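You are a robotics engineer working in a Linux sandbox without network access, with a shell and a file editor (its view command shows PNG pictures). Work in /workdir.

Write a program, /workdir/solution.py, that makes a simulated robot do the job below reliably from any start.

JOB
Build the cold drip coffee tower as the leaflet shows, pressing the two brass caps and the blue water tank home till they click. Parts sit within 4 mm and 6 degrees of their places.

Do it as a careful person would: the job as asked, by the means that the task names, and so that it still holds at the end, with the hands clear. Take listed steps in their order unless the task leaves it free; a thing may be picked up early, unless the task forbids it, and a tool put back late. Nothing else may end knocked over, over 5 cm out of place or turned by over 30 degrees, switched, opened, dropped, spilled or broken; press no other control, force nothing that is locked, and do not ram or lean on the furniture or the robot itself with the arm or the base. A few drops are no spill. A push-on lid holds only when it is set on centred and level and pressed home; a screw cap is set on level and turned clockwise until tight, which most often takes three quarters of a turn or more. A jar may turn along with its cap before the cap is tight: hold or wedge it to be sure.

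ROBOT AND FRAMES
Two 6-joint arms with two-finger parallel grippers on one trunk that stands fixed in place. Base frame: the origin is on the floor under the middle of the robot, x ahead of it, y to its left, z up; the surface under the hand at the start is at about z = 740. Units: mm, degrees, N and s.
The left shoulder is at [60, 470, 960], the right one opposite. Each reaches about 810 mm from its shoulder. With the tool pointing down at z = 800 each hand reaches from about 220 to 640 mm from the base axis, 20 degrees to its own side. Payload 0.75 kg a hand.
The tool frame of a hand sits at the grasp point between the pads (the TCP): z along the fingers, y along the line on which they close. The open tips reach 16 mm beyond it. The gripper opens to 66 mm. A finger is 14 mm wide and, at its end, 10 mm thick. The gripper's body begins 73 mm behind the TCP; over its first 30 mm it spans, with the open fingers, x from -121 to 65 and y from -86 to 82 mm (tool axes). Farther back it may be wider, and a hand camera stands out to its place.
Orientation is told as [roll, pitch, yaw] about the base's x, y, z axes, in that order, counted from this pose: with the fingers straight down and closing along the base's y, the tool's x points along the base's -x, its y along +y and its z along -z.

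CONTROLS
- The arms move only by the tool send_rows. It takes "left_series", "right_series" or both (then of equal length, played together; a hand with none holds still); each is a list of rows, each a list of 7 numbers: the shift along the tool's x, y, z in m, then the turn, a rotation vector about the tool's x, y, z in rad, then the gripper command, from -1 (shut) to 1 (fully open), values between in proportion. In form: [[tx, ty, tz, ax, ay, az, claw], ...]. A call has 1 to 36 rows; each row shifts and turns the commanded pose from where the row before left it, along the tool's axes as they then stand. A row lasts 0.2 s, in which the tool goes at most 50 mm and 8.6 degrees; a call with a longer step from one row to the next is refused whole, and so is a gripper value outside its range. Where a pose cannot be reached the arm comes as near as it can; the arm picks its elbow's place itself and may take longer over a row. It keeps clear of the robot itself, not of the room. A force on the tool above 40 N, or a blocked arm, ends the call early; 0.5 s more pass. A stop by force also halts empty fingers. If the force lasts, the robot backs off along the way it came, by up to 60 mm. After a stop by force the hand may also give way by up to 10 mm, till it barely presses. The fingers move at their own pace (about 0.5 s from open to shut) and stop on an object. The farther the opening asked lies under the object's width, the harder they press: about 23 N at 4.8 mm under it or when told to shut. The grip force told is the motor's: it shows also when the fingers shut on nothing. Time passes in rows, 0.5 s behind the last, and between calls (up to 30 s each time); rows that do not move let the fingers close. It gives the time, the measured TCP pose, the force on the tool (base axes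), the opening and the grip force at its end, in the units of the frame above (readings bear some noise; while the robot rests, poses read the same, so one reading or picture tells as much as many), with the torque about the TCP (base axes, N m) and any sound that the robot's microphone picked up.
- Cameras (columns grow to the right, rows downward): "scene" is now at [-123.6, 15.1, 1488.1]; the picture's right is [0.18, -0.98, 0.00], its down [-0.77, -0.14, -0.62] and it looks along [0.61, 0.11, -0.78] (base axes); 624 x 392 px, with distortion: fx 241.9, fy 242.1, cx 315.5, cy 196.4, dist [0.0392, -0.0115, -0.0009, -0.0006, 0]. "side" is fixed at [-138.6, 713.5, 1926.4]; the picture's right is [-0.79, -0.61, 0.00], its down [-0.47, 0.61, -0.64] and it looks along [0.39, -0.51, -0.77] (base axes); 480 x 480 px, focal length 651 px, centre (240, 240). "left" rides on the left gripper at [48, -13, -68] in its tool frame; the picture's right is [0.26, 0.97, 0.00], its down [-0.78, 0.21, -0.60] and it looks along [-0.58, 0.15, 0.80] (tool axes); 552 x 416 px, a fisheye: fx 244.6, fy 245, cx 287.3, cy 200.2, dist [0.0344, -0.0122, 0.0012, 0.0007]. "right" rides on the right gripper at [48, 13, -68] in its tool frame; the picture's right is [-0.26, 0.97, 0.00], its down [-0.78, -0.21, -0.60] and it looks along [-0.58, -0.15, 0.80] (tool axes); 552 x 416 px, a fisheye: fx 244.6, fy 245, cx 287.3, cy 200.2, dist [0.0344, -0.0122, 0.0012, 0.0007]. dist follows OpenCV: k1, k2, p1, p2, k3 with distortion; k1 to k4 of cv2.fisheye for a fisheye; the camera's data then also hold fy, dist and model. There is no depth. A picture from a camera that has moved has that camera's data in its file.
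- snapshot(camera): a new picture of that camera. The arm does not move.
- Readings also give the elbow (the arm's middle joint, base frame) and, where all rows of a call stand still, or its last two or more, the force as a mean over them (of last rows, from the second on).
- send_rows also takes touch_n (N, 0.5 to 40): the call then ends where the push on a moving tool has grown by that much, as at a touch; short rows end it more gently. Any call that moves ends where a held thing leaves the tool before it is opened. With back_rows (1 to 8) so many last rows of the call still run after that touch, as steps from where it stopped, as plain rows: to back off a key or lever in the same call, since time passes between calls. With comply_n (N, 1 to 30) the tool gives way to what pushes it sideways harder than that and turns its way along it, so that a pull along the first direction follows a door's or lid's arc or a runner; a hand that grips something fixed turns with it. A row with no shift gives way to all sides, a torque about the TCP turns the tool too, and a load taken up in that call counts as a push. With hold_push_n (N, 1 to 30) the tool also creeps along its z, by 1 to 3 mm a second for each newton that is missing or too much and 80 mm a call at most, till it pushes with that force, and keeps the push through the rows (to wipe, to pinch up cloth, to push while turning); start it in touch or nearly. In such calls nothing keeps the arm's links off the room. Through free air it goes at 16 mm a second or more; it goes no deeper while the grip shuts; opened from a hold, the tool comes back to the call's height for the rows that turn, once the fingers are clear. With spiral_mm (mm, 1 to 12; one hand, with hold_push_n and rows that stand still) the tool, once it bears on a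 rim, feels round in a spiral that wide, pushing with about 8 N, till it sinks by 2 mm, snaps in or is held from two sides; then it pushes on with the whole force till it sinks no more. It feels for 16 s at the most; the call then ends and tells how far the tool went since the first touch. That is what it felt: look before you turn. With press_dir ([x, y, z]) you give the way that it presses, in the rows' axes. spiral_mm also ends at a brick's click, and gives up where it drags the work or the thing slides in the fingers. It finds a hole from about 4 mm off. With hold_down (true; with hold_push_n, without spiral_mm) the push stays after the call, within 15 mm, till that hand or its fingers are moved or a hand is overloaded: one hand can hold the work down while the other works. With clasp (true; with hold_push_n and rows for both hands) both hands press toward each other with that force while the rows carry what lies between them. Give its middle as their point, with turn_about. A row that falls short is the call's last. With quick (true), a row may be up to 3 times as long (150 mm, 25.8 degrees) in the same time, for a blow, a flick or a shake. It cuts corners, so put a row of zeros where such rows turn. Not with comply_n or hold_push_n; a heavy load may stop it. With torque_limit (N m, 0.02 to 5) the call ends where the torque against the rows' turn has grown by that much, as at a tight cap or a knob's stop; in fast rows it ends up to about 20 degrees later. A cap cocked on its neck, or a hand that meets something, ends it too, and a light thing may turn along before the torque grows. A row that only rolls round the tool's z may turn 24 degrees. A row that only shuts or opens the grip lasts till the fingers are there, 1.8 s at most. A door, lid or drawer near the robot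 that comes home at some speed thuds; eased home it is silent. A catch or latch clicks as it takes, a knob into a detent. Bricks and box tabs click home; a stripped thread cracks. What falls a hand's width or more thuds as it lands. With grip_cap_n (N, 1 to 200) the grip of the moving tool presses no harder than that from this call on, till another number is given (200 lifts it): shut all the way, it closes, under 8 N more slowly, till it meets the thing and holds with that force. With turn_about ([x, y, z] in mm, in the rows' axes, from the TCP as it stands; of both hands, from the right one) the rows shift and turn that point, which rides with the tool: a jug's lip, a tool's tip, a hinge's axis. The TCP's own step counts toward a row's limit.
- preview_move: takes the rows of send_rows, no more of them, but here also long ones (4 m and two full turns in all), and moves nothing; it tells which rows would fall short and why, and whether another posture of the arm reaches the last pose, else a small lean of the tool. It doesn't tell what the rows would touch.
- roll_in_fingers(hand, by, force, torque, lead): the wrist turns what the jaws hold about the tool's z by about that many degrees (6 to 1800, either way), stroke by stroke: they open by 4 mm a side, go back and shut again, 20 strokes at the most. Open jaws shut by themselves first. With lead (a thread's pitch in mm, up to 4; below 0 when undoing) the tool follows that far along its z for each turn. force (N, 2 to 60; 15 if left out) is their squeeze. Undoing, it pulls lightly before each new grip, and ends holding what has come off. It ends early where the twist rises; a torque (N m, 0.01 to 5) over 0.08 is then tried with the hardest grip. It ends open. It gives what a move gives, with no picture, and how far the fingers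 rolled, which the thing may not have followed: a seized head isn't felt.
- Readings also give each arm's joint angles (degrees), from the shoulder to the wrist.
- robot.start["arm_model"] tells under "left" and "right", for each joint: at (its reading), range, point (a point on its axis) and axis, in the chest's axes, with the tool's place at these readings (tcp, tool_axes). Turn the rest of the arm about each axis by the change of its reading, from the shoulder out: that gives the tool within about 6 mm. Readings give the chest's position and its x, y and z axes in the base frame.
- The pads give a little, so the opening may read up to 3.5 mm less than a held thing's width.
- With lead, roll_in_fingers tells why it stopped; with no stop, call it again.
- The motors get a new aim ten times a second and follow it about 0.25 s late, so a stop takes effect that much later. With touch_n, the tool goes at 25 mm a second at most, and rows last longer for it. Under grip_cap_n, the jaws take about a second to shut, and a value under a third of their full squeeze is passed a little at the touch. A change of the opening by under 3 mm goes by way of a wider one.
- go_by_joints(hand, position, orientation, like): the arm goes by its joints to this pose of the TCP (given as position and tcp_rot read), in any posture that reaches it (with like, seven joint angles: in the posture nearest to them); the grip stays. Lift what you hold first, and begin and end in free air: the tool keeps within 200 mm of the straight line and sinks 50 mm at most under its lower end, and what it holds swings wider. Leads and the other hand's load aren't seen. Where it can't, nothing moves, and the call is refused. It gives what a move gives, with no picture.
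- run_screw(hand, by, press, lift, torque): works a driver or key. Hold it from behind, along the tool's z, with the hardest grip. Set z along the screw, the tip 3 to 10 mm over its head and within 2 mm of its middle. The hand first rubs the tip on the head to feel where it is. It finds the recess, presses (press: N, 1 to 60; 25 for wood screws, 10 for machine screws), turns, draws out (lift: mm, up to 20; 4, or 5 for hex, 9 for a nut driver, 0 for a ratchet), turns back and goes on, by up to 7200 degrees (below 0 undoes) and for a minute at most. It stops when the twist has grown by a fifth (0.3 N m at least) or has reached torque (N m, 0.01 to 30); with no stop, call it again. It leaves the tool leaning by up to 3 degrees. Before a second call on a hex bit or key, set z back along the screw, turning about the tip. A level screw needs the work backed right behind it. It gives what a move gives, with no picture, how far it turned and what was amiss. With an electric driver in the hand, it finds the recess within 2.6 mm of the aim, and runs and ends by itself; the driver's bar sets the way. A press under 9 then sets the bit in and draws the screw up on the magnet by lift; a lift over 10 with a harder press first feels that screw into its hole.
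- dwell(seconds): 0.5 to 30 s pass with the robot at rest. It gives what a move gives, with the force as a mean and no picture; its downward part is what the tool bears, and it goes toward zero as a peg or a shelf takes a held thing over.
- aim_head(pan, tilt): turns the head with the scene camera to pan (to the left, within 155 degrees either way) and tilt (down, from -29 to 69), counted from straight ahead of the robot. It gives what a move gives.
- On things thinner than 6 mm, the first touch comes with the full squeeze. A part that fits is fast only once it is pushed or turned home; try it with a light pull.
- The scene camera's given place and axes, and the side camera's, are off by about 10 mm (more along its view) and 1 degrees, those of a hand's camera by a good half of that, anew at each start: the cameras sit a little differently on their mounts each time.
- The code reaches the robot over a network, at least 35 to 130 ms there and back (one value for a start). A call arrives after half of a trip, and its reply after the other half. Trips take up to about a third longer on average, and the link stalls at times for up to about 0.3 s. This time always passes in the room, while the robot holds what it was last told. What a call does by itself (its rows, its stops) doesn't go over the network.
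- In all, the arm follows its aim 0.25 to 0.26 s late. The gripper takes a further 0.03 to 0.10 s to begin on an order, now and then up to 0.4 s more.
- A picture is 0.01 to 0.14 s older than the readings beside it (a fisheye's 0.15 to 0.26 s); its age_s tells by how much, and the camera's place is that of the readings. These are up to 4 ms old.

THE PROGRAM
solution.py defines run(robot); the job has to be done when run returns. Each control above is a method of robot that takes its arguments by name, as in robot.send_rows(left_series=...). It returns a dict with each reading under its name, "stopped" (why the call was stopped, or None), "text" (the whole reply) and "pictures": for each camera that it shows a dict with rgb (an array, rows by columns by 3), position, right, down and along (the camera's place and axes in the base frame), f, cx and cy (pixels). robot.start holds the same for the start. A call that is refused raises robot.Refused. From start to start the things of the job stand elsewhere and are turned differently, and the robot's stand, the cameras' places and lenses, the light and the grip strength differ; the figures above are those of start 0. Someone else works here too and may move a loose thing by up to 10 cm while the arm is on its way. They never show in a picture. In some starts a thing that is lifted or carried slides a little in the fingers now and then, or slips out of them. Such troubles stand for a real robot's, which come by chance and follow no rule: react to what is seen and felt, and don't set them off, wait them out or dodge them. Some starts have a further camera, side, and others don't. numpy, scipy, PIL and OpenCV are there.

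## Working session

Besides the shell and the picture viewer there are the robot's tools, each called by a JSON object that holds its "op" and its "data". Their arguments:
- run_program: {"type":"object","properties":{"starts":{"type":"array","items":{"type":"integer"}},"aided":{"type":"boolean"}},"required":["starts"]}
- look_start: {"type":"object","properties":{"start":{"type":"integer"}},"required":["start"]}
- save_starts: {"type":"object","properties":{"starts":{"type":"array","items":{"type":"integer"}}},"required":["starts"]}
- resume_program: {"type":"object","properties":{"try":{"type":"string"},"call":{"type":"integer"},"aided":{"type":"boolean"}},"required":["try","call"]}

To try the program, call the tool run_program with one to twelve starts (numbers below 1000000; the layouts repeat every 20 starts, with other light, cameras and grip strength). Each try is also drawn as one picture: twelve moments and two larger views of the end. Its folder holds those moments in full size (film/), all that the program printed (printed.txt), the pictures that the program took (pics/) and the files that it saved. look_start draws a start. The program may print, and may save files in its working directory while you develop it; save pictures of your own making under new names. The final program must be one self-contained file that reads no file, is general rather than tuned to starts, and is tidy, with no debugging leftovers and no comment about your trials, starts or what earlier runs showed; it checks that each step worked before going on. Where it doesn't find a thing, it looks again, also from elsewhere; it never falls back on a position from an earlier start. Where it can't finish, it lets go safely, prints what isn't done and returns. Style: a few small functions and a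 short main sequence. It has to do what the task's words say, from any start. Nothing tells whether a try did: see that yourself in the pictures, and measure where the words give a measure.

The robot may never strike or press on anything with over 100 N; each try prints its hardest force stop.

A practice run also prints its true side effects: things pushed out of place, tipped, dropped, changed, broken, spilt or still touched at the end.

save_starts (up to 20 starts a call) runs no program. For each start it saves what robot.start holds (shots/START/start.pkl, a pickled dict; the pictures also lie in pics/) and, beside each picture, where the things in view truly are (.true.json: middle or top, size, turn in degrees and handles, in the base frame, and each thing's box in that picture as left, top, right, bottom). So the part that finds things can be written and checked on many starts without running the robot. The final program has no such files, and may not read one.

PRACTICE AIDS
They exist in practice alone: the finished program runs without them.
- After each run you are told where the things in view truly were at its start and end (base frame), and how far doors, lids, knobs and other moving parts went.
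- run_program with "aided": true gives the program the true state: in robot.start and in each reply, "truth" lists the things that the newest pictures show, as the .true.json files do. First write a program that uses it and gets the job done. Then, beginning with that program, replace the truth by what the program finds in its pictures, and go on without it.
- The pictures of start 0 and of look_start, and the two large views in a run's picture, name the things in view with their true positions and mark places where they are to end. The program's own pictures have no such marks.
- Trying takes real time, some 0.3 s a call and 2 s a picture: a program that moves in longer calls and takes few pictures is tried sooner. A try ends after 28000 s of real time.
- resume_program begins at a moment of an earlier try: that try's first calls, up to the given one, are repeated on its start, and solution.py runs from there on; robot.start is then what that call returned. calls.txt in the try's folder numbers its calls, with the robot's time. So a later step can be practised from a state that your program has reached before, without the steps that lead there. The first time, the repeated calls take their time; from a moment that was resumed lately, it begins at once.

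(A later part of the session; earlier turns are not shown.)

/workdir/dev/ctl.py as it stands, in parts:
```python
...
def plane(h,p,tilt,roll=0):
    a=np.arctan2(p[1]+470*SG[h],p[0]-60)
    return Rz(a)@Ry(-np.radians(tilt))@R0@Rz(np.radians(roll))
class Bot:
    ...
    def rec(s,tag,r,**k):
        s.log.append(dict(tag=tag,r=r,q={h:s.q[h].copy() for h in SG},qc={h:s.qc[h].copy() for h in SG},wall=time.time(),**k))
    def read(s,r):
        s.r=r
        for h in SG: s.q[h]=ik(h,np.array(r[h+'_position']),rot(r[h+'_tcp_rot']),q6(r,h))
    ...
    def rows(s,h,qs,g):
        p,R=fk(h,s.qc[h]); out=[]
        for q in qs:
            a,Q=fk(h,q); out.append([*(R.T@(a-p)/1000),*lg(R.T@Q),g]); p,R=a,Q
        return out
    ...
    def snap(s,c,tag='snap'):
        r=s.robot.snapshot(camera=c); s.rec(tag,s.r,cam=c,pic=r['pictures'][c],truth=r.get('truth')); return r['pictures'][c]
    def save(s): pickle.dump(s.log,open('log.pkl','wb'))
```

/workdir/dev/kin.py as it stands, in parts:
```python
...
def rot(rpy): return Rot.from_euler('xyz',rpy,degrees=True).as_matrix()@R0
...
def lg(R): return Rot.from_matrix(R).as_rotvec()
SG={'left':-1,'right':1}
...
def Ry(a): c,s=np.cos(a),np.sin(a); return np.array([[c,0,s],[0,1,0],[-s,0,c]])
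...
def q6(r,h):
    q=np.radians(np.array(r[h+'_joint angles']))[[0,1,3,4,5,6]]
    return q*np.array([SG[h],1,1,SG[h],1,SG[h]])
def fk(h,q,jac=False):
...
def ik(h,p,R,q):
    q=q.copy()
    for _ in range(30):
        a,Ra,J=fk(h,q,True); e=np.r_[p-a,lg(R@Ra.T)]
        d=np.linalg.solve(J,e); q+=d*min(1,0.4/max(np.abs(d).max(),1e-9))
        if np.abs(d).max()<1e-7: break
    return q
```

{"op": "run_program", "data": {"starts": [1,21,41], "aided": true}}

```text
start 1: the program crashed; ended at 40 s after 37 calls; force stops 0; side effects: none; picture: runs/005_start1/film.png
truly, at the start (base frame, mm): coffee tower base middle [369.0, 48.0, 759.0], turned -89.0 degrees; dark tower post middle [684.0, 285.0, 811.0], turned -115.0 degrees; pale tower post middle [635.0, 179.0, 802.0], turned -115.0 degrees; dark tower post middle [660.0, 232.0, 811.0], turned -115.0 degrees; pale tower post middle [611.0, 127.0, 802.0], turned -115.0 degrees; dark tower shelf middle [472.0, -329.0, 758.0], turned -85.0 degrees; pale tower shelf middle [562.0, -321.0, 758.0], turned -85.0 degrees; small glass beaker middle [395.0, -154.0, 775.0], turned -90.0 degrees; amber coffee funnel middle [586.0, 22.0, 770.0], turned 172.0 degrees; steel filter disc middle [379.0, 245.0, 754.0], turned -4.0 degrees; white drip dish middle [314.0, -152.0, 748.0], turned -92.0 degrees; brass drip nozzle middle [502.0, -97.0, 757.0], turned 140.0 degrees; wooden tank lid middle [482.0, 254.0, 753.0], turned 80.0 degrees; brass post cap middle [530.0, 79.0, 750.0], turned 172.0 degrees; brass post cap middle [493.0, -153.0, 750.0], turned 77.0 degrees; blue water tank middle [287.0, -288.0, 776.0], turned -41.0 degrees
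truly, at the end (base frame, mm): coffee tower base middle [369.0, 48.0, 759.0], turned -89.0 degrees; dark tower post middle [684.0, 285.0, 811.0], turned -115.0 degrees; pale tower post middle [635.0, 179.0, 802.0], turned -115.0 degrees; dark tower post middle [660.0, 232.0, 811.0], turned -115.0 degrees; pale tower post middle [611.0, 127.0, 802.0], turned -115.0 degrees; dark tower shelf middle [472.0, -329.0, 758.0], turned -85.0 degrees; pale tower shelf middle [562.0, -321.0, 758.0], turned -85.0 degrees; small glass beaker middle [395.0, -154.0, 775.0], turned -90.0 degrees; amber coffee funnel middle [586.0, 22.0, 770.0], turned 172.0 degrees; steel filter disc middle [379.0, 245.0, 754.0], turned -4.0 degrees; white drip dish middle [314.0, -152.0, 748.0], turned -92.0 degrees; brass drip nozzle middle [502.0, -97.0, 757.0], turned 140.0 degrees; wooden tank lid middle [482.0, 254.0, 753.0], turned 80.0 degrees; brass post cap middle [530.0, 79.0, 750.0], turned 172.0 degrees; brass post cap middle [493.0, -153.0, 750.0], turned 77.0 degrees; blue water tank middle [287.0, -288.0, 776.0], turned -41.0 degrees
36 -0.46  0.32]
right [ 497. -115.  805.] 10 [-0.1 -0.9 -1.7] [ 0.08 -0.22  0.1  -0.06 -0.19 -0.27]
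right [ 497. -115.  900.] 10 [-0.1 -0.5 -6.8] [ 0.06 -0.79  0.17 -0.09 -0.08 -0.09]
right [ 520. -325.  860.] 0 [-1.9 -2.4  1. ] [ 0.37  0.6  -0.84 -0.44  0.34  0.66]
right [ 472. -329.  810.] 0 [0.1 0.8 4.3] [-0.05  0.54  0.05 -0.13 -0.39  0.03]
right [ 562. -321.  810.] 0 [-1.1  0.   2.5] [-0.07  0.5  -0.44  0.11  0.04 -0.05]
right [ 450. -325. 1000.] 0 [ 3.9 -4.   1.6] [ 0.65 -0.2   0.58  0.1  -0.09 -0.06]
left [369.  48. 950.] 0 [-2.1 -2.1 -2. ] [ 0.36 -0.51  0.51 -0.1  -0.4   0.45]
left [369.  48. 850.] 0 [-1.6 -2.3 -0.9] [ 0.33 -0.4   0.57 -0.11 -0.36 -0.15]
left [369. 110. 800.] 20 [ 0.  -0.3 -2.7] [-0.04 -0.62  0.7   0.36 -0.89 -0.78]
left [369. 110. 900.] 20 [ 1.3  2.  -3.5] [-0.26 -0.16 -0.54 -0.05  0.8  -0.16]
left [379. 245. 850.] 0 [-0.7  2.   1.8] [-0.18  0.62 -0.58 -0.    0.25  0.22]
left [379. 245. 795.] 0 [-1.6  1.9 -0.3] [-0.09  0.14 -0.34 -0.   -0.1  -0.29]
42.205249309539795
Traceback (most recent call last):
  File "solution.py", line 22, in run
    go(h,[379,245,850],0,snap=False); go(h,[379,245,795],0); go(h,[379,245,800],30)
                                                             ~~^^^^^^^^^^^^^^^^^^^^
  File "solution.py", line 9, in go
    p=np.array(p,float); b.go(h,p,plane(h,p,tilt,roll),g)
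                         ~~~~^^^^^^^^^^^^^^^^^^^^^^^^^^^^
  File "/workdir/dev/ctl.py", line 35, in go
    s.qc[h]=qs[-1]; s.read(r)
                    ~~~~~~^^^
  File "/workdir/dev/ctl.py", line 17, in read
    for h in SG: s.q[h]=ik(h,np.array(r[h+'_position']),rot(r[h+'_tcp_rot']),q6(r,h))
                        ~~^^^^^^^^^^^^^^^^^^^^^^^^^^^^^^^^^^^^^^^^^^^^^^^^^^^^^^^^^^^
  File "/workdir/dev/kin.py", line 29, in ik
    d=np.linalg.solve(J,e); q+=d*min(1,0.4/max(np.abs(d).max(),1e-9))
numpy.linalg.LinAlgError: Singular matrix

start 21: the program crashed; ended at 48 s after 47 calls; force stops 0; side effects: none; picture: runs/005_start21/film.png
truly, at the start (base frame, mm): coffee tower base middle [369.0, 48.0, 759.0], turned -89.0 degrees; dark tower post middle [684.0, 285.0, 811.0], turned -115.0 degrees; pale tower post middle [635.0, 179.0, 802.0], turned -115.0 degrees; dark tower post middle [660.0, 232.0, 811.0], turned -115.0 degrees; pale tower post middle [611.0, 127.0, 802.0], turned -115.0 degrees; dark tower shelf middle [472.0, -329.0, 758.0], turned -85.0 degrees; pale tower shelf middle [562.0, -321.0, 758.0], turned -85.0 degrees; small glass beaker middle [395.0, -154.0, 775.0], turned -90.0 degrees; amber coffee funnel middle [586.0, 22.0, 770.0], turned 172.0 degrees; steel filter disc middle [379.0, 245.0, 754.0], turned -4.0 degrees; white drip dish middle [314.0, -152.0, 748.0], turned -92.0 degrees; brass drip nozzle middle [502.0, -97.0, 757.0], turned 140.0 degrees; wooden tank lid middle [482.0, 254.0, 753.0], turned 80.0 degrees; brass post cap middle [530.0, 79.0, 750.0], turned 172.0 degrees; brass post cap middle [493.0, -153.0, 750.0], turned 77.0 degrees; blue water tank middle [287.0, -288.0, 776.0], turned -41.0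 degrees
truly, at the end (base frame, mm): coffee tower base middle [369.0, 48.0, 759.0], turned -89.0 degrees; dark tower post middle [684.0, 285.0, 811.0], turned -115.0 degrees; pale tower post middle [635.0, 179.0, 802.0], turned -115.0 degrees; dark tower post middle [660.0, 232.0, 811.0], turned -115.0 degrees; pale tower post middle [611.0, 127.0, 802.0], turned -115.0 degrees; dark tower shelf middle [472.0, -329.0, 758.0], turned -85.0 degrees; pale tower shelf middle [562.0, -321.0, 758.0], turned -85.0 degrees; small glass beaker middle [395.0, -154.0, 775.0], turned -90.0 degrees; amber coffee funnel middle [586.0, 22.0, 770.0], turned 172.0 degrees; steel filter disc middle [379.0, 245.0, 754.0], turned -4.0 degrees; white drip dish middle [314.0, -152.0, 748.0], turned -92.0 degrees; brass drip nozzle middle [502.0, -97.0, 757.0], turned 140.0 degrees; wooden tank lid middle [482.0, 254.0, 753.0], turned 80.0 degrees; brass post cap middle [530.0, 79.0, 750.0], turned 172.0 degrees; brass post cap middle [493.0, -153.0, 750.0], turned 77.0 degrees; blue water tank middle [287.0, -288.0, 776.0], turned -41.0 degrees
0.3  -0.41 -0.  ]
right [ 497. -115.  805.] 10 [-0.6  1.  -4.1] [-0.07 -0.73  0.62 -0.15 -0.39  0.22]
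right [ 497. -115.  900.] 10 [-1.9 -0.9 -9.8] [-0.13 -0.87 -0.23  0.25 -0.01 -0.31]
right [ 520. -325.  860.] 0 [ 0.4 -1.3  1.4] [ 0.25  0.24 -0.13 -0.22  0.09  0.54]
right [ 472. -329.  810.] 0 [1.9 1.7 2.5] [-0.04  0.04  0.53 -0.25 -0.37 -0.08]
right [ 562. -321.  810.] 0 [-1.5  0.6 -0.9] [-0.15  0.24 -0.64  0.11  0.51 -0.03]
right [ 450. -325. 1000.] 0 [-0.7 -2.6  0.5] [ 0.16  0.44 -0.53  0.3   0.28 -0.28]
left [369.  48. 950.] 0 [-0.8 -2.  -0.2] [ 0.39 -0.3   0.49 -0.5  -0.19  0.41]
left [369.  48. 850.] 0 [-0.5 -2.9  0.4] [ 0.38 -0.25  0.55 -0.42 -0.09  0.01]
left [369. 110. 800.] 20 [-2.7  0.6 -3.1] [ 0.18 -0.28 -0.1   0.13 -0.21  0.02]
left [369. 110. 900.] 20 [ 1.1  3.8 -0.2] [-0.43  0.34 -0.56  0.09  0.22 -0.51]
left [379. 245. 850.] 0 [1.  0.3 1.8] [-0.27  0.53 -0.42  0.38  0.7  -0.3 ]
left [379. 245. 795.] 0 [-0.2  2.1 -1. ] [-0.24 -0.14 -0.02 -0.   -0.25 -0.04]
left [379. 245. 800.] 30 [-1.9 -4.3 -0.5] [ 0.67 -0.2   0.33  2.04 -0.33 -2.07]
left [482. 254. 800.] 30 [-0.7  1.6 -1.1] [-0.12 -0.07  0.11 -0.24 -0.64  0.49]
left [482. 254. 900.] 30 [-0.2  5.1 -3. ] [-0.42 -0.07 -0.38 -0.66 -0.05  0.76]
left [530.  79. 900.] 35 [1.  0.5 1.2] [ 0.14 -0.04  0.35 -1.31 -0.43  1.42]
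left [530.  79. 800.] 35 [-0.4 -1.7  1.2] [ 0.15  0.03  0.17 -0.06 -0.1   0.23]
left [575.  30. 835.] 40 [-1.  -0.2 -3.2] [ 0.04 -0.28  0.02  0.21 -0.05 -0.3 ]
50.87770962715149
Traceback (most recent call last):
  File "solution.py", line 24, in run
    go(h,[530,79,900],35,snap=False); go(h,[530,79,800],35); go(h,[575,30,835],40); go(h,[575,30,920],40)
                                                                                    ~~^^^^^^^^^^^^^^^^^^^
  File "solution.py", line 9, in go
    p=np.array(p,float); b.go(h,p,plane(h,p,tilt,roll),g)
                         ~~~~^^^^^^^^^^^^^^^^^^^^^^^^^^^^
  File "/workdir/dev/ctl.py", line 34, in go
    r=s.robot.send_rows(**{h+'_series':s.rows(h,qs,s.g[h])},**kw)
Refused: row 1 steps farther than a row can; nothing moved

start 41: the program ran to its end; ended at 58 s after 60 calls; force stops 0; side effects: none; picture: runs/005_start41/film.png
truly, at the start (base frame, mm): coffee tower base middle [369.0, 48.0, 759.0], turned -89.0 degrees; dark tower post middle [684.0, 284.0, 811.0], turned -115.0 degrees; pale tower post middle [635.0, 179.0, 802.0], turned -115.0 degrees; dark tower post middle [660.0, 232.0, 811.0], turned -115.0 degrees; pale tower post middle [611.0, 127.0, 802.0], turned -115.0 degrees; dark tower shelf middle [472.0, -329.0, 758.0], turned -85.0 degrees; pale tower shelf middle [561.0, -321.0, 758.0], turned -85.0 degrees; small glass beaker middle [395.0, -154.0, 775.0], turned -90.0 degrees; amber coffee funnel middle [586.0, 22.0, 770.0], turned 172.0 degrees; steel filter disc middle [379.0, 245.0, 754.0], turned -4.0 degrees; white drip dish middle [314.0, -152.0, 748.0], turned -92.0 degrees; brass drip nozzle middle [502.0, -97.0, 757.0], turned 140.0 degrees; wooden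 tank lid middle [482.0, 254.0, 753.0], turned 80.0 degrees; brass post cap middle [530.0, 79.0, 750.0], turned 172.0 degrees; brass post cap middle [493.0, -153.0, 750.0], turned 77.0 degrees; blue water tank middle [287.0, -288.0, 776.0], turned -41.0 degrees
truly, at the end (base frame, mm): coffee tower base middle [369.0, 48.0, 759.0], turned -89.0 degrees; dark tower post middle [684.0, 284.0, 811.0], turned -115.0 degrees; pale tower post middle [635.0, 179.0, 802.0], turned -115.0 degrees; dark tower post middle [660.0, 232.0, 811.0], turned -115.0 degrees; pale tower post middle [611.0, 127.0, 802.0], turned -115.0 degrees; dark tower shelf middle [472.0, -329.0, 758.0], turned -85.0 degrees; pale tower shelf middle [561.0, -321.0, 758.0], turned -85.0 degrees; small glass beaker middle [395.0, -154.0, 775.0], turned -90.0 degrees; amber coffee funnel middle [586.0, 22.0, 770.0], turned 172.0 degrees; steel filter disc middle [379.0, 245.0, 754.0], turned -4.0 degrees; white drip dish middle [314.0, -152.0, 748.0], turned -92.0 degrees; brass drip nozzle middle [502.0, -97.0, 757.0], turned 140.0 degrees; wooden tank lid middle [482.0, 254.0, 753.0], turned 80.0 degrees; brass post cap middle [530.0, 79.0, 750.0], turned 172.0 degrees; brass post cap middle [493.0, -153.0, 750.0], turned 77.0 degrees; blue water tank middle [287.0, -288.0, 776.0], turned -41.0 degrees
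 0.02 -0.44  0.11  0.02 -0.26]
right [ 395. -154.  845.] 0 [-0.2  0.7 -0.3] [-0.08 -0.2   0.29  0.   -0.29  0.09]
right [ 314. -152.  850.] 0 [0.8 1.5 0. ] [-0.09 -0.2   0.34  0.12 -0.03 -0.55]
right [ 314. -152.  790.] 0 [-0.7  0.6 -1.9] [-0.18 -0.21 -0.11  0.14  0.42 -0.26]
right [ 314. -152.  900.] 0 [-2.9  1.2 -1.7] [-0.43  0.06 -0.45  0.    0.49 -0.41]
right [ 495. -120.  900.] 10 [-0.1 -5.1 -1.9] [ 0.58  0.26 -0.79 -0.53  0.02  0.76]
right [ 497. -115.  805.] 10 [ 2.5  0.3 -1.4] [ 0.19 -0.49  0.65 -0.18 -0.06 -0.19]
right [ 497. -115.  900.] 10 [-0.7 -0.3 -4.9] [-0.09 -0.53  0.07  0.21 -0.14 -0.06]
right [ 520. -325.  860.] 0 [-2.2  0.4 -1.5] [-0.   -0.08 -0.17 -0.33 -0.25  0.34]
right [ 472. -329.  810.] 0 [2.4 1.3 3.1] [-0.06 -0.1   0.93  0.   -0.93  0.05]
right [ 562. -321.  810.] 0 [-3.6  0.2 -3.7] [-0.17  0.32 -1.4   0.11  1.08 -0.15]
right [ 450. -325. 1000.] 0 [ 1.3 -0.2  3.1] [ 0.04 -0.14  0.79  0.1  -0.65 -0.47]
left [369.  48. 950.] 0 [ -1.3   6.6 -11.5] [-0.24 -0.46 -1.42 -0.21 -0.12 -0.14]
left [369.  48. 850.] 0 [ 3.  -1.7 -6.3] [-0.08 -1.5   1.51 -0.21 -0.51 -0.12]
left [369. 110. 800.] 20 [  1.3   6.2 -12.3] [-0.49 -1.65  0.39 -0.66 -0.55  0.57]
left [369. 110. 900.] 20 [-2.5  1.8 -2.4] [ 0.01  0.4  -1.22  0.27  1.12 -0.14]
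left [379. 245. 850.] 0 [ 2.5 -3.7  7.5] [ 0.13  0.82  0.44  0.24 -0.06  0.08]
left [379. 245. 795.] 0 [0.8 1.3 1.4] [-0.17  0.2   0.01 -0.14 -0.21 -0.08]
left [379. 245. 800.] 30 [ 2.3  3.3 -0.4] [ -0.35  -0.09   0.67 -15.09  -1.64  14.86]
left [482. 254. 800.] 30 [-0.1 -5.  -0.9] [ 0.02 -0.41  0.53  7.4  -0.21 -7.71]
left [482. 254. 900.] 30 [ 0.3 -9.7 -3.1] [-0.06 -1.1   0.92  5.83  0.04 -5.71]
left [530.  79. 900.] 35 [-1.8 -4.5  1.5] [ 0.17 -0.02  0.18  1.47  0.23 -1.37]
left [530.  79. 800.] 35 [2.2 0.7 3.6] [-0.18  0.25  0.23 -0.05 -0.29 -0.22]
left [575.  30. 835.] 40 [ 0.5 -0.3 -5.2] [-0.01 -0.82  0.78  0.02 -0.46  0.21]
left [575.  30. 920.] 40 [  0.5  -3.1 -11.3] [ 0.16 -1.76  1.48  0.05 -0.62 -0.45]
left [620. 190. 930.] 35 [-0.3 -3.9  9.3] [ 0.31  0.44  0.86  0.11 -0.8  -0.19]
left [660. 232. 900.] 35 [-0.2  2.  12.3] [-0.07  1.28 -0.14 -0.44 -0.54  0.31]
left [611. 127. 880.] 35 [-0.1  2.7 -3.7] [-0.24  0.06 -0.85  0.23  0.8  -0.38]
left [560. 200. 920.] 35 [ 1.1 -0.4  1.3] [-0.04  0.    0.14  0.15  0.16 -0.51]
left [ 400.  100. 1000.] 20 [-0.6 -3.  -3.8] [ 0.02 -0.35 -0.27  0.75  0.82 -0.24]
right [ 400. -170.  950.] 55 [  3.5 -10.1   1.1] [  1.51   0.9    2.21 -15.49  -7.69  15.54]
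64.01850867271423
```

```bash
cd /workdir; cat > dev/mont.py <<'E'
import sys,glob,pickle,numpy as np,cv2
def mont(ims,out,cols=3,scale=1.0,rot=True):
    ims=[cv2.resize(np.ascontiguousarray(i[::-1,::-1] if rot else i),None,fx=scale,fy=scale,interpolation=cv2.INTER_CUBIC) for i in ims]
    H=max(i.shape[0] for i in ims);W=max(i.shape[1] for i in ims)
    M=np.zeros((H*((len(ims)+cols-1)//cols),W*cols,3),np.uint8)
    for k,i in enumerate(ims): M[k//cols*H:k//cols*H+i.shape[0],k%cols*W:k%cols*W+i.shape[1]]=i
    cv2.imwrite(out,M[...,::-1])
E
python3 - <<'E'
import sys; sys.path.insert(0,'dev')
from mont import *
L=pickle.load(open('runs/005_start41/log.pkl','rb'))
P=[l['pic']['rgb'] for l in L if 'pic' in l]; print(len(P))
mont([p[20:330,110:470] for p in P[:12]],'v/a.png',4,1.35)
mont([p[20:330,110:470] for p in P[12:-3]],'v/b.png',4,1.35)
mont([P[-2][::-1,::-1],P[-1]],'v/c.png',2,1.5,False)
E
```

```text
24
```

View /workdir/v/a.png

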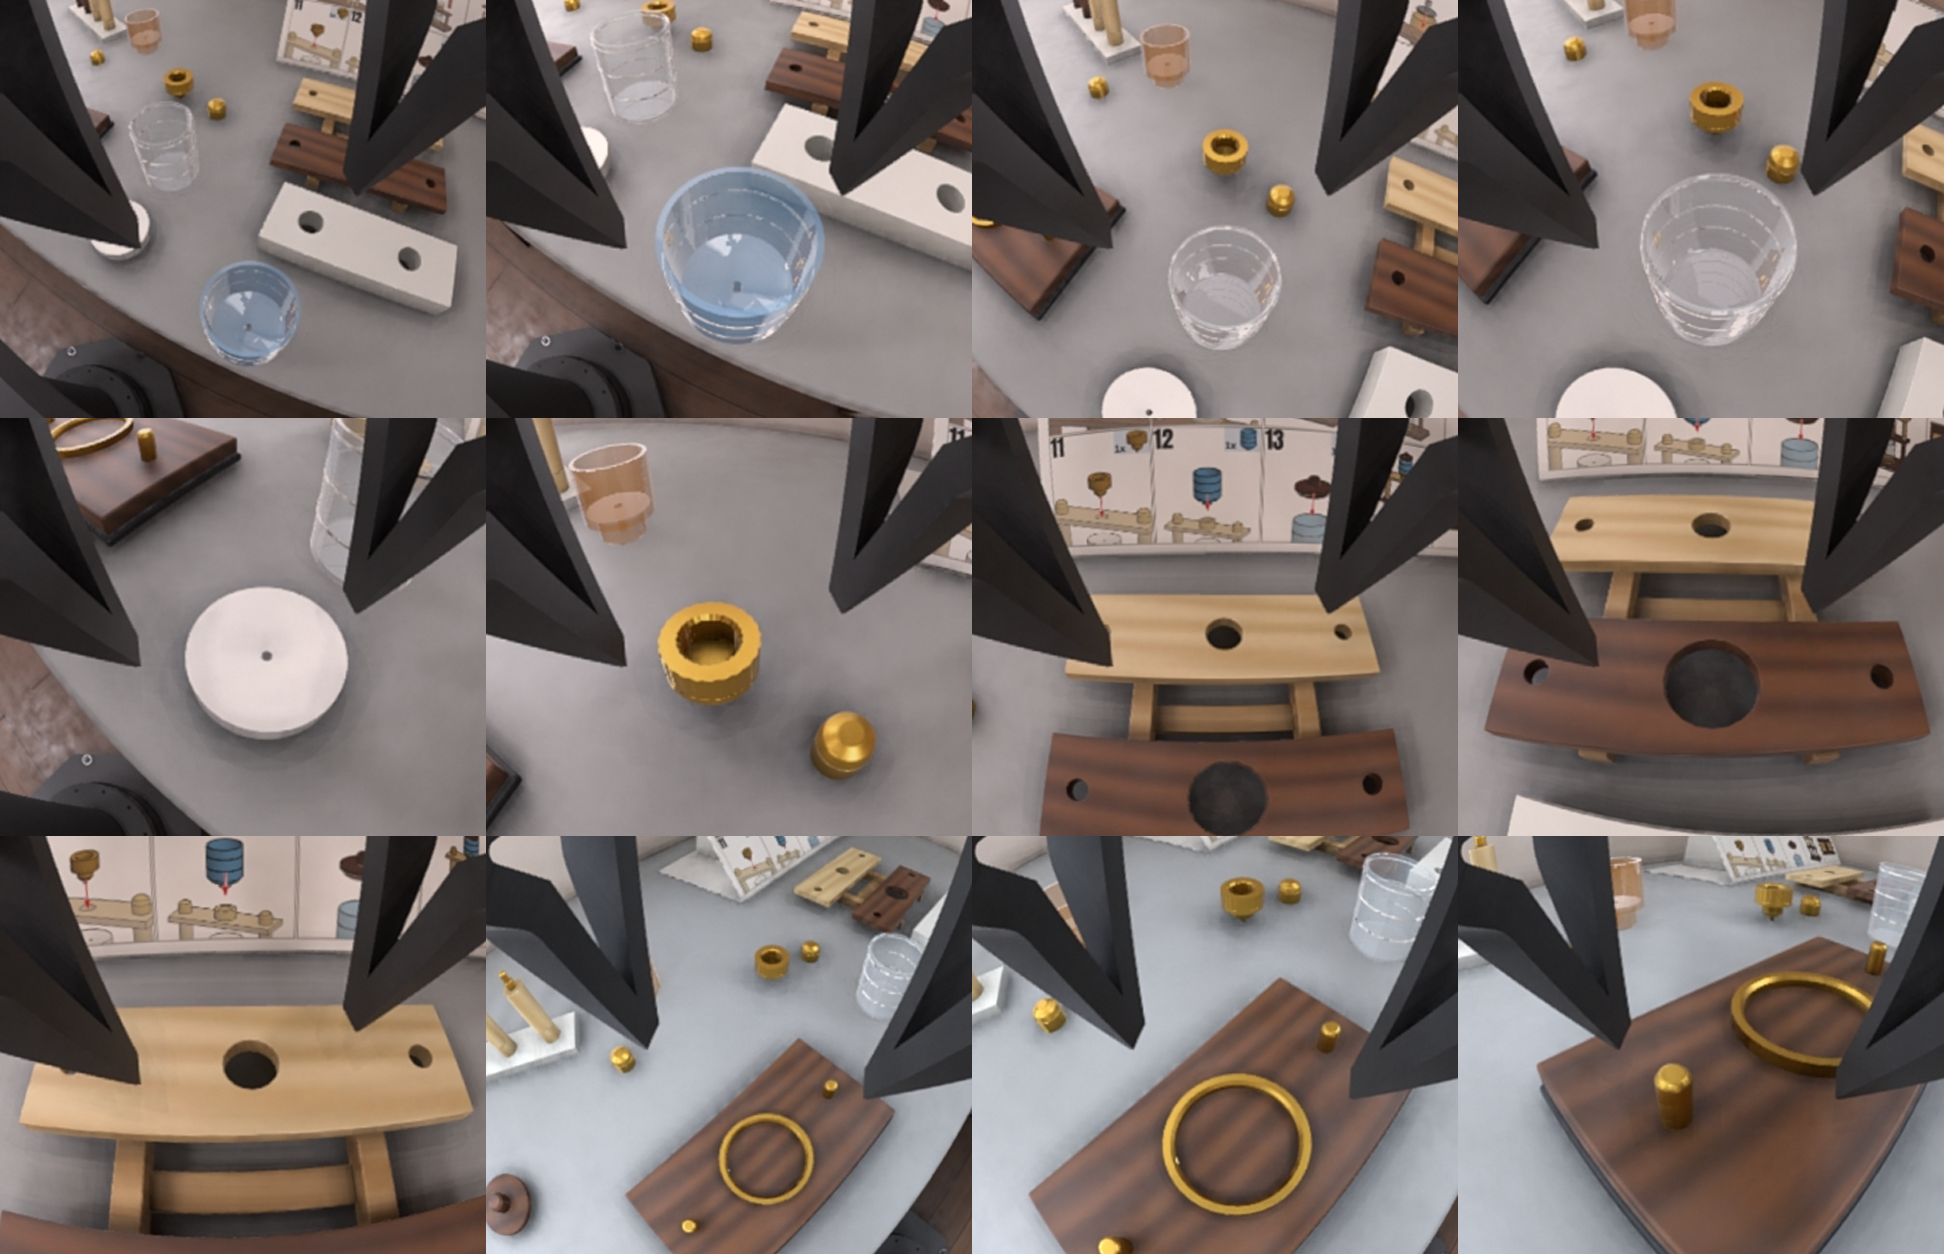

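View /workdir/v/b.png

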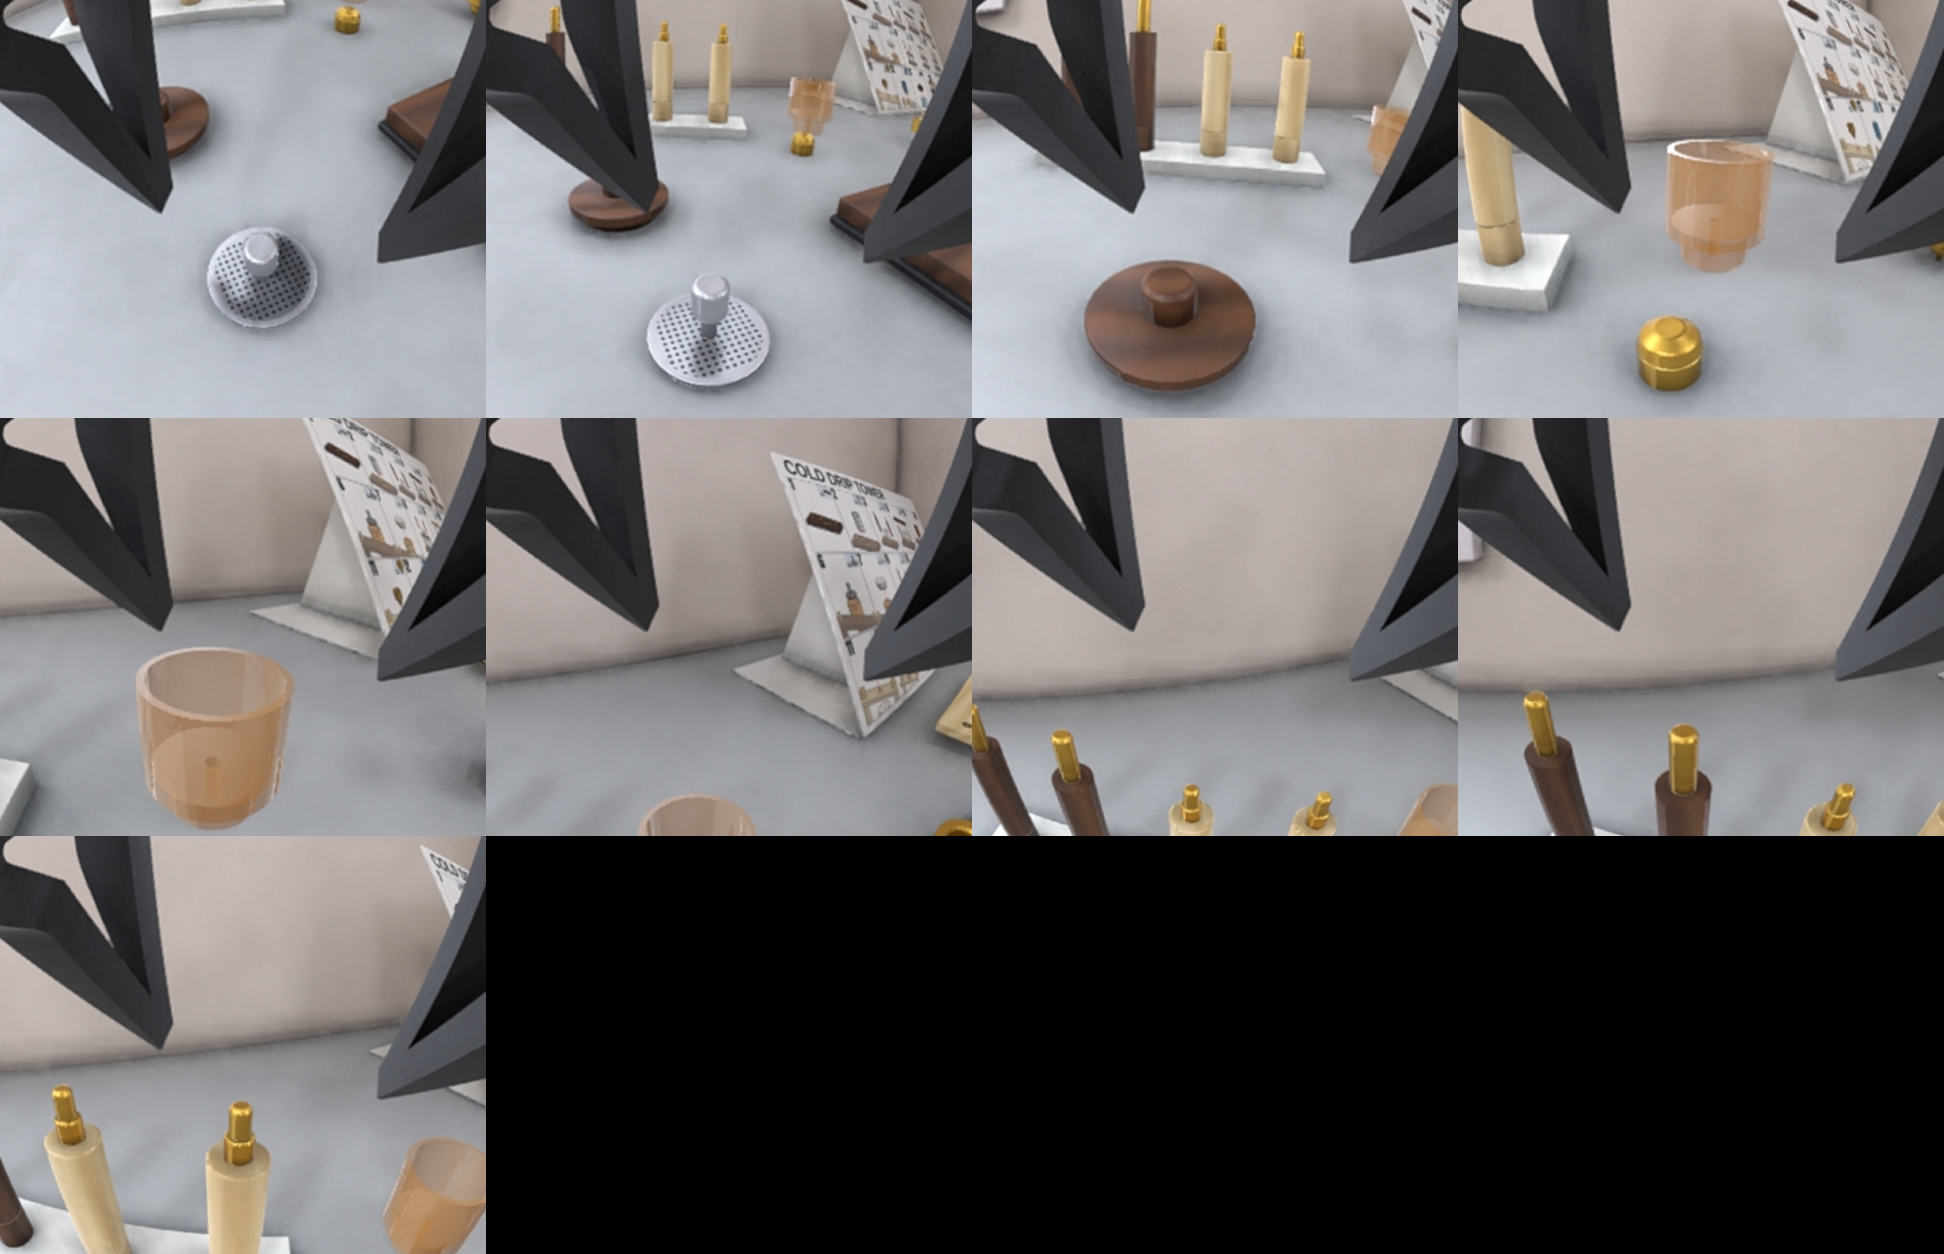

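View /workdir/v/c.png

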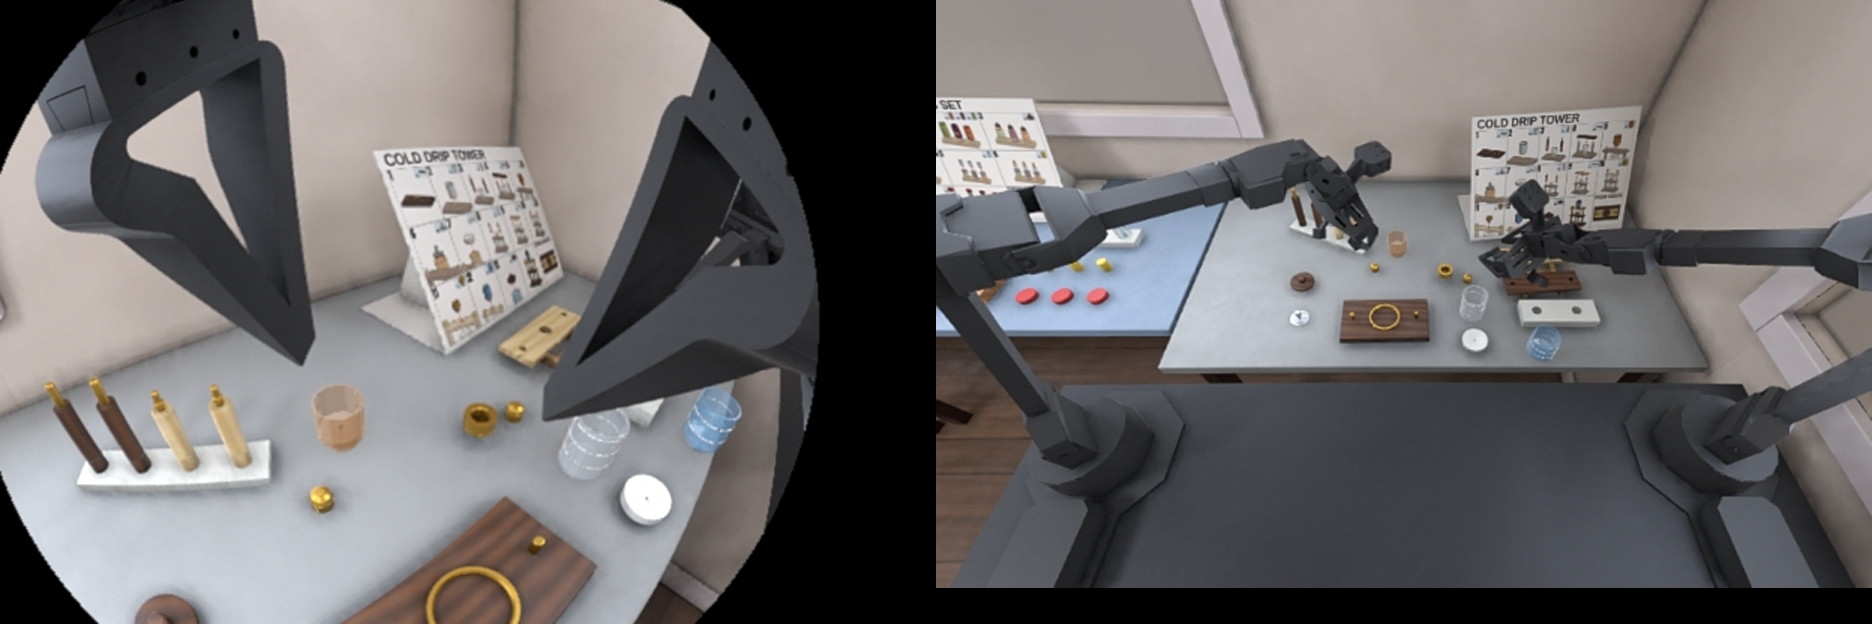

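```bash
cd /workdir; python3 - <<'E'
import re
s=open('dev/kin.py').read()
s=s[:s.index('def ik(')]+'''def ik(h,p,R,q,lam=1e-3):
    q=q.copy(); S=np.array([1/200.]*3+[1]*3)
    for _ in range(40):
        a,Ra,J=fk(h,q,True); e=S*np.r_[p-a,lg(R@Ra.T)]; J=S[:,None]*J
        d=np.linalg.solve(J.T@J+lam*np.eye(6),J.T@e); q+=d*min(1,0.4/max(np.abs(d).max(),1e-9))
        if np.abs(d).max()<1e-5: break
    return q
def refine(h,r):
    q=q6(r,h); a,Ra,J=fk(h,q,True); S=np.array([1/0.15]*3+[1/np.radians(0.04)]*3); s=1/np.radians(0.04)
    e=S*np.r_[np.array(r[h+'_position'])-a,lg(rot(r[h+'_tcp_rot'])@Ra.T)]; J=S[:,None]*J
    return q+np.linalg.solve(J.T@J+s*s*np.eye(6),J.T@e)
'''
open('dev/kin.py','w').write(s)
s=open('dev/ctl.py').read()
s=s.replace("ik(h,np.array(r[h+'_position']),rot(r[h+'_tcp_rot']),q6(r,h))","refine(h,r)").replace("/6))+1","/5))+1")
s+='''    def raw(s,qs,tag='raw',g=None,**kw):
        r=s.robot.send_rows(**{h+'_series':s.rows(h,qs[h],s.g[h] if g is None else g) for h in qs},**kw)
        for h in qs: s.qc[h]=qs[h][-1].copy()
        s.read(r); s.rec(tag,r); return r
'''
open('dev/ctl.py','w').write(s)
import sys,pickle; sys.path.insert(0,'dev')
from kin import *
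for i in range(20):
    r=pickle.load(open(f'shots/{i}/start.pkl','rb')); o=[]
    for h in SG:
        R=rot(r[h+'_tcp_rot']); c=r['pictures'][h]
        o+=[(R.T@(c['position']-r[h+'_position'])).round(0),(R.T@c['along']).round(2),(R.T@c['right']).round(2)]
    print(i,*o[3:],c['f'],c['cx'],c['cy'],c['rgb'].shape,o[0],r['pictures']['scene']['f'],r['pictures']['scene']['rgb'].shape)
E
cat > solution.py <<'E'
import sys; sys.path.insert(0,'/workdir/dev')
from ctl import *
def run(robot):
    b=Bot(robot)
    def go(h,p,R,g=1):
        p=np.array(p,float); b.go(h,p,R,g)
    try:
        go('left',[470,130,1000],plane('left',[470,130],20)); go('right',[470,-130,1000],plane('right',[470,-130],20))
        for j in [0,1,2,3,4]:
            for sg in (1,-1):
                e=np.eye(6)[j]*np.radians(sg)
                b.raw({h:[b.qc[h]+e*(3 if j==1 else 1.5)] for h in SG},('j',j,sg))
                for k in range(8): b.raw({h:[b.qc[h]+e*0.12] for h in SG},('j',j,sg))
        go('right',[450,-170,1000],rot([0,0,0]))
        p=[420,60,1050]
        go('left',p,rot([0,0,-90])@Ry(np.radians(50)))
        b.snap('left')
        go('right',[450,-170,1000],rot([0,0,90])); b.snap('left')
        go('right',[450,-170,1000],rot([0,0,90]),-1); b.snap('left'); b.snap('right')
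        go('right',[450,-170,1000],rot([0,0,0]),-1); b.snap('left')
        for g in (-0.5,0,0.5,1):
            b.raw({h:[b.qc[h]]*3 for h in SG},g=g); b.snap('left'); b.snap('right')
    finally:
        b.save()
E
```

```text
0 [ 48.  12. -68.] [-0.58 -0.15  0.8 ] [-0.26  0.97 -0.  ] 244.6 287.3 200.2 (416, 552, 3) [ 49. -13. -68.] 241.9 (392, 624, 3)
1 [ 48.  12. -68.] [-0.58 -0.15  0.8 ] [-0.26  0.97  0.  ] 244.6 287.3 200.2 (416, 552, 3) [ 48. -13. -68.] 296.5 (392, 624, 3)
2 [ 48.  12. -68.] [-0.58 -0.15  0.8 ] [-0.26  0.97 -0.  ] 244.6 287.3 200.2 (416, 552, 3) [ 48. -14. -68.] 266.7 (392, 624, 3)
3 [ 47.  13. -68.] [-0.58 -0.15  0.8 ] [-0.25  0.97  0.  ] 244.6 287.3 200.2 (416, 552, 3) [ 47. -11. -68.] 315.7 (392, 624, 3)
4 [ 46.  11. -65.] [-0.58 -0.15  0.8 ] [-0.26  0.97  0.  ] 244.6 287.3 200.2 (416, 552, 3) [ 49. -14. -67.] 249.5 (392, 624, 3)
5 [ 48.  14. -68.] [-0.58 -0.15  0.8 ] [-0.26  0.97 -0.  ] 244.6 287.3 200.2 (416, 552, 3) [ 48. -11. -68.] 317.8 (392, 624, 3)
6 [ 47.  13. -68.] [-0.58 -0.15  0.8 ] [-0.25  0.97 -0.  ] 244.6 287.3 200.2 (416, 552, 3) [ 47. -12. -68.] 264.9 (392, 624, 3)
7 [ 48.  12. -68.] [-0.58 -0.15  0.8 ] [-0.26  0.97 -0.  ] 244.6 287.3 200.2 (416, 552, 3) [ 49. -13. -68.] 261.4 (392, 624, 3)
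8 [ 47.  14. -68.] [-0.58 -0.15  0.8 ] [-0.26  0.97  0.  ] 244.6 287.3 200.2 (416, 552, 3) [ 47. -11. -68.] 291.0 (392, 624, 3)
9 [ 48.  14. -68.] [-0.58 -0.15  0.8 ] [-0.26  0.97  0.  ] 244.6 287.3 200.2 (416, 552, 3) [ 48. -11. -67.] 229.9 (392, 624, 3)
10 [ 47.  11. -67.] [-0.58 -0.15  0.8 ] [-0.26  0.97  0.  ] 244.6 287.3 200.2 (416, 552, 3) [ 48. -14. -68.] 320.8 (392, 624, 3)
11 [ 48.  13. -68.] [-0.58 -0.15  0.8 ] [-0.26  0.97  0.  ] 244.6 287.3 200.2 (416, 552, 3) [ 49. -12. -67.] 273.2 (392, 624, 3)
12 [ 48.  13. -68.] [-0.58 -0.15  0.8 ] [-0.26  0.97 -0.  ] 244.6 287.3 200.2 (416, 552, 3) [ 49. -12. -68.] 307.0 (392, 624, 3)
13 [ 48.  12. -68.] [-0.58 -0.15  0.8 ] [-0.26  0.97 -0.  ] 244.6 287.3 200.2 (416, 552, 3) [ 48. -13. -68.] 258.1 (392, 624, 3)
14 [ 47.  12. -68.] [-0.58 -0.15  0.8 ] [-0.26  0.97  0.  ] 244.6 287.3 200.2 (416, 552, 3) [ 47. -14. -68.] 283.9 (392, 624, 3)
15 [ 48.  12. -68.] [-0.58 -0.15  0.8 ] [-0.26  0.97 -0.  ] 244.6 287.3 200.2 (416, 552, 3) [ 48. -13. -68.] 276.0 (392, 624, 3)
16 [ 46.  13. -68.] [-0.57 -0.15  0.8 ] [-0.26  0.97 -0.  ] 244.6 287.3 200.2 (416, 552, 3) [ 46. -12. -68.] 234.7 (392, 624, 3)
17 [ 46.  13. -68.] [-0.58 -0.15  0.8 ] [-0.26  0.97  0.  ] 244.6 287.3 200.2 (416, 552, 3) [ 46. -12. -68.] 263.2 (392, 624, 3)
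18 [ 49.  13. -66.] [-0.58 -0.15  0.8 ] [-0.26  0.97 -0.  ] 244.6 287.3 200.2 (416, 552, 3) [ 47. -13. -68.] 275.3 (392, 624, 3)
19 [ 48.  13. -68.] [-0.58 -0.15  0.8 ] [-0.26  0.97 -0.  ] 244.6 287.3 200.2 (416, 552, 3) [ 48. -11. -68.] 235.4 (392, 624, 3)
```

{"op": "run_program", "data": {"starts": [41,18], "aided": true}}

```text
start 41: the program ran to its end; ended at 99 s after 114 calls; force stops 0; side effects: none; picture: runs/006_start41/film.png
truly, at the start (base frame, mm): coffee tower base middle [369.0, 48.0, 759.0], turned -89.0 degrees; dark tower post middle [684.0, 284.0, 811.0], turned -115.0 degrees; pale tower post middle [635.0, 179.0, 802.0], turned -115.0 degrees; dark tower post middle [660.0, 232.0, 811.0], turned -115.0 degrees; pale tower post middle [611.0, 127.0, 802.0], turned -115.0 degrees; dark tower shelf middle [472.0, -329.0, 758.0], turned -85.0 degrees; pale tower shelf middle [561.0, -321.0, 758.0], turned -85.0 degrees; small glass beaker middle [395.0, -154.0, 775.0], turned -90.0 degrees; amber coffee funnel middle [586.0, 22.0, 770.0], turned 172.0 degrees; steel filter disc middle [379.0, 245.0, 754.0], turned -4.0 degrees; white drip dish middle [314.0, -152.0, 748.0], turned -92.0 degrees; brass drip nozzle middle [502.0, -97.0, 757.0], turned 140.0 degrees; wooden tank lid middle [482.0, 254.0, 753.0], turned 80.0 degrees; brass post cap middle [530.0, 79.0, 750.0], turned 172.0 degrees; brass post cap middle [493.0, -153.0, 750.0], turned 77.0 degrees; blue water tank middle [287.0, -288.0, 776.0], turned -41.0 degrees
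truly, at the end (base frame, mm): coffee tower base middle [369.0, 48.0, 759.0], turned -89.0 degrees; dark tower post middle [684.0, 284.0, 811.0], turned -115.0 degrees; pale tower post middle [635.0, 179.0, 802.0], turned -115.0 degrees; dark tower post middle [660.0, 232.0, 811.0], turned -115.0 degrees; pale tower post middle [611.0, 127.0, 802.0], turned -115.0 degrees; dark tower shelf middle [472.0, -329.0, 758.0], turned -85.0 degrees; pale tower shelf middle [561.0, -321.0, 758.0], turned -85.0 degrees; small glass beaker middle [395.0, -154.0, 775.0], turned -90.0 degrees; amber coffee funnel middle [586.0, 22.0, 770.0], turned 172.0 degrees; steel filter disc middle [379.0, 245.0, 754.0], turned -4.0 degrees; white drip dish middle [314.0, -152.0, 748.0], turned -92.0 degrees; brass drip nozzle middle [502.0, -97.0, 757.0], turned 140.0 degrees; wooden tank lid middle [482.0, 254.0, 753.0], turned 80.0 degrees; brass post cap middle [530.0, 79.0, 750.0], turned 172.0 degrees; brass post cap middle [493.0, -153.0, 750.0], turned 77.0 degrees; blue water tank middle [287.0, -288.0, 776.0], turned -41.0 degrees

start 18: the program ran to its end; ended at 107 s after 114 calls; force stops 0; side effects: none; picture: runs/006_start18/film.png
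truly, at the start (base frame, mm): coffee tower base middle [446.0, -71.0, 759.0], turned 14.0 degrees; dark tower post middle [642.0, 202.0, 811.0], turned -94.0 degrees; pale tower post middle [634.0, 86.0, 802.0], turned -94.0 degrees; dark tower post middle [638.0, 144.0, 811.0], turned -94.0 degrees; pale tower post middle [629.0, 29.0, 802.0], turned -94.0 degrees; dark tower shelf middle [490.0, -395.0, 758.0], turned -87.0 degrees; pale tower shelf middle [580.0, -390.0, 758.0], turned -87.0 degrees; small glass beaker middle [422.0, 350.0, 775.0], turned -96.0 degrees; amber coffee funnel middle [410.0, 77.0, 770.0], turned -83.0 degrees; steel filter disc middle [347.0, 298.0, 754.0], turned -8.0 degrees; white drip dish middle [653.0, 299.0, 748.0], turned -124.0 degrees; brass drip nozzle middle [411.0, -528.0, 757.0], turned 18.0 degrees; wooden tank lid middle [550.0, 86.0, 753.0], turned 95.0 degrees; brass post cap middle [284.0, -371.0, 750.0], turned 105.0 degrees; brass post cap middle [321.0, -276.0, 750.0], turned -6.0 degrees; blue water tank middle [326.0, -364.0, 773.0], turned 93.0 degrees
truly, at the end (base frame, mm): coffee tower base middle [446.0, -71.0, 759.0], turned 14.0 degrees; dark tower post middle [642.0, 202.0, 811.0], turned -94.0 degrees; pale tower post middle [634.0, 86.0, 802.0], turned -94.0 degrees; dark tower post middle [638.0, 144.0, 811.0], turned -94.0 degrees; pale tower post middle [629.0, 29.0, 802.0], turned -94.0 degrees; dark tower shelf middle [490.0, -395.0, 758.0], turned -87.0 degrees; pale tower shelf middle [580.0, -390.0, 758.0], turned -87.0 degrees; small glass beaker middle [422.0, 350.0, 775.0], turned -96.0 degrees; amber coffee funnel middle [410.0, 77.0, 770.0], turned -83.0 degrees; steel filter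 disc middle [347.0, 298.0, 754.0], turned -8.0 degrees; white drip dish middle [653.0, 299.0, 748.0], turned -124.0 degrees; brass drip nozzle middle [411.0, -528.0, 757.0], turned 18.0 degrees; wooden tank lid middle [550.0, 86.0, 753.0], turned 95.0 degrees; brass post cap middle [284.0, -371.0, 750.0], turned 105.0 degrees; brass post cap middle [321.0, -276.0, 750.0], turned -6.0 degrees; blue water tank middle [326.0, -364.0, 773.0], turned 93.0 degrees
```

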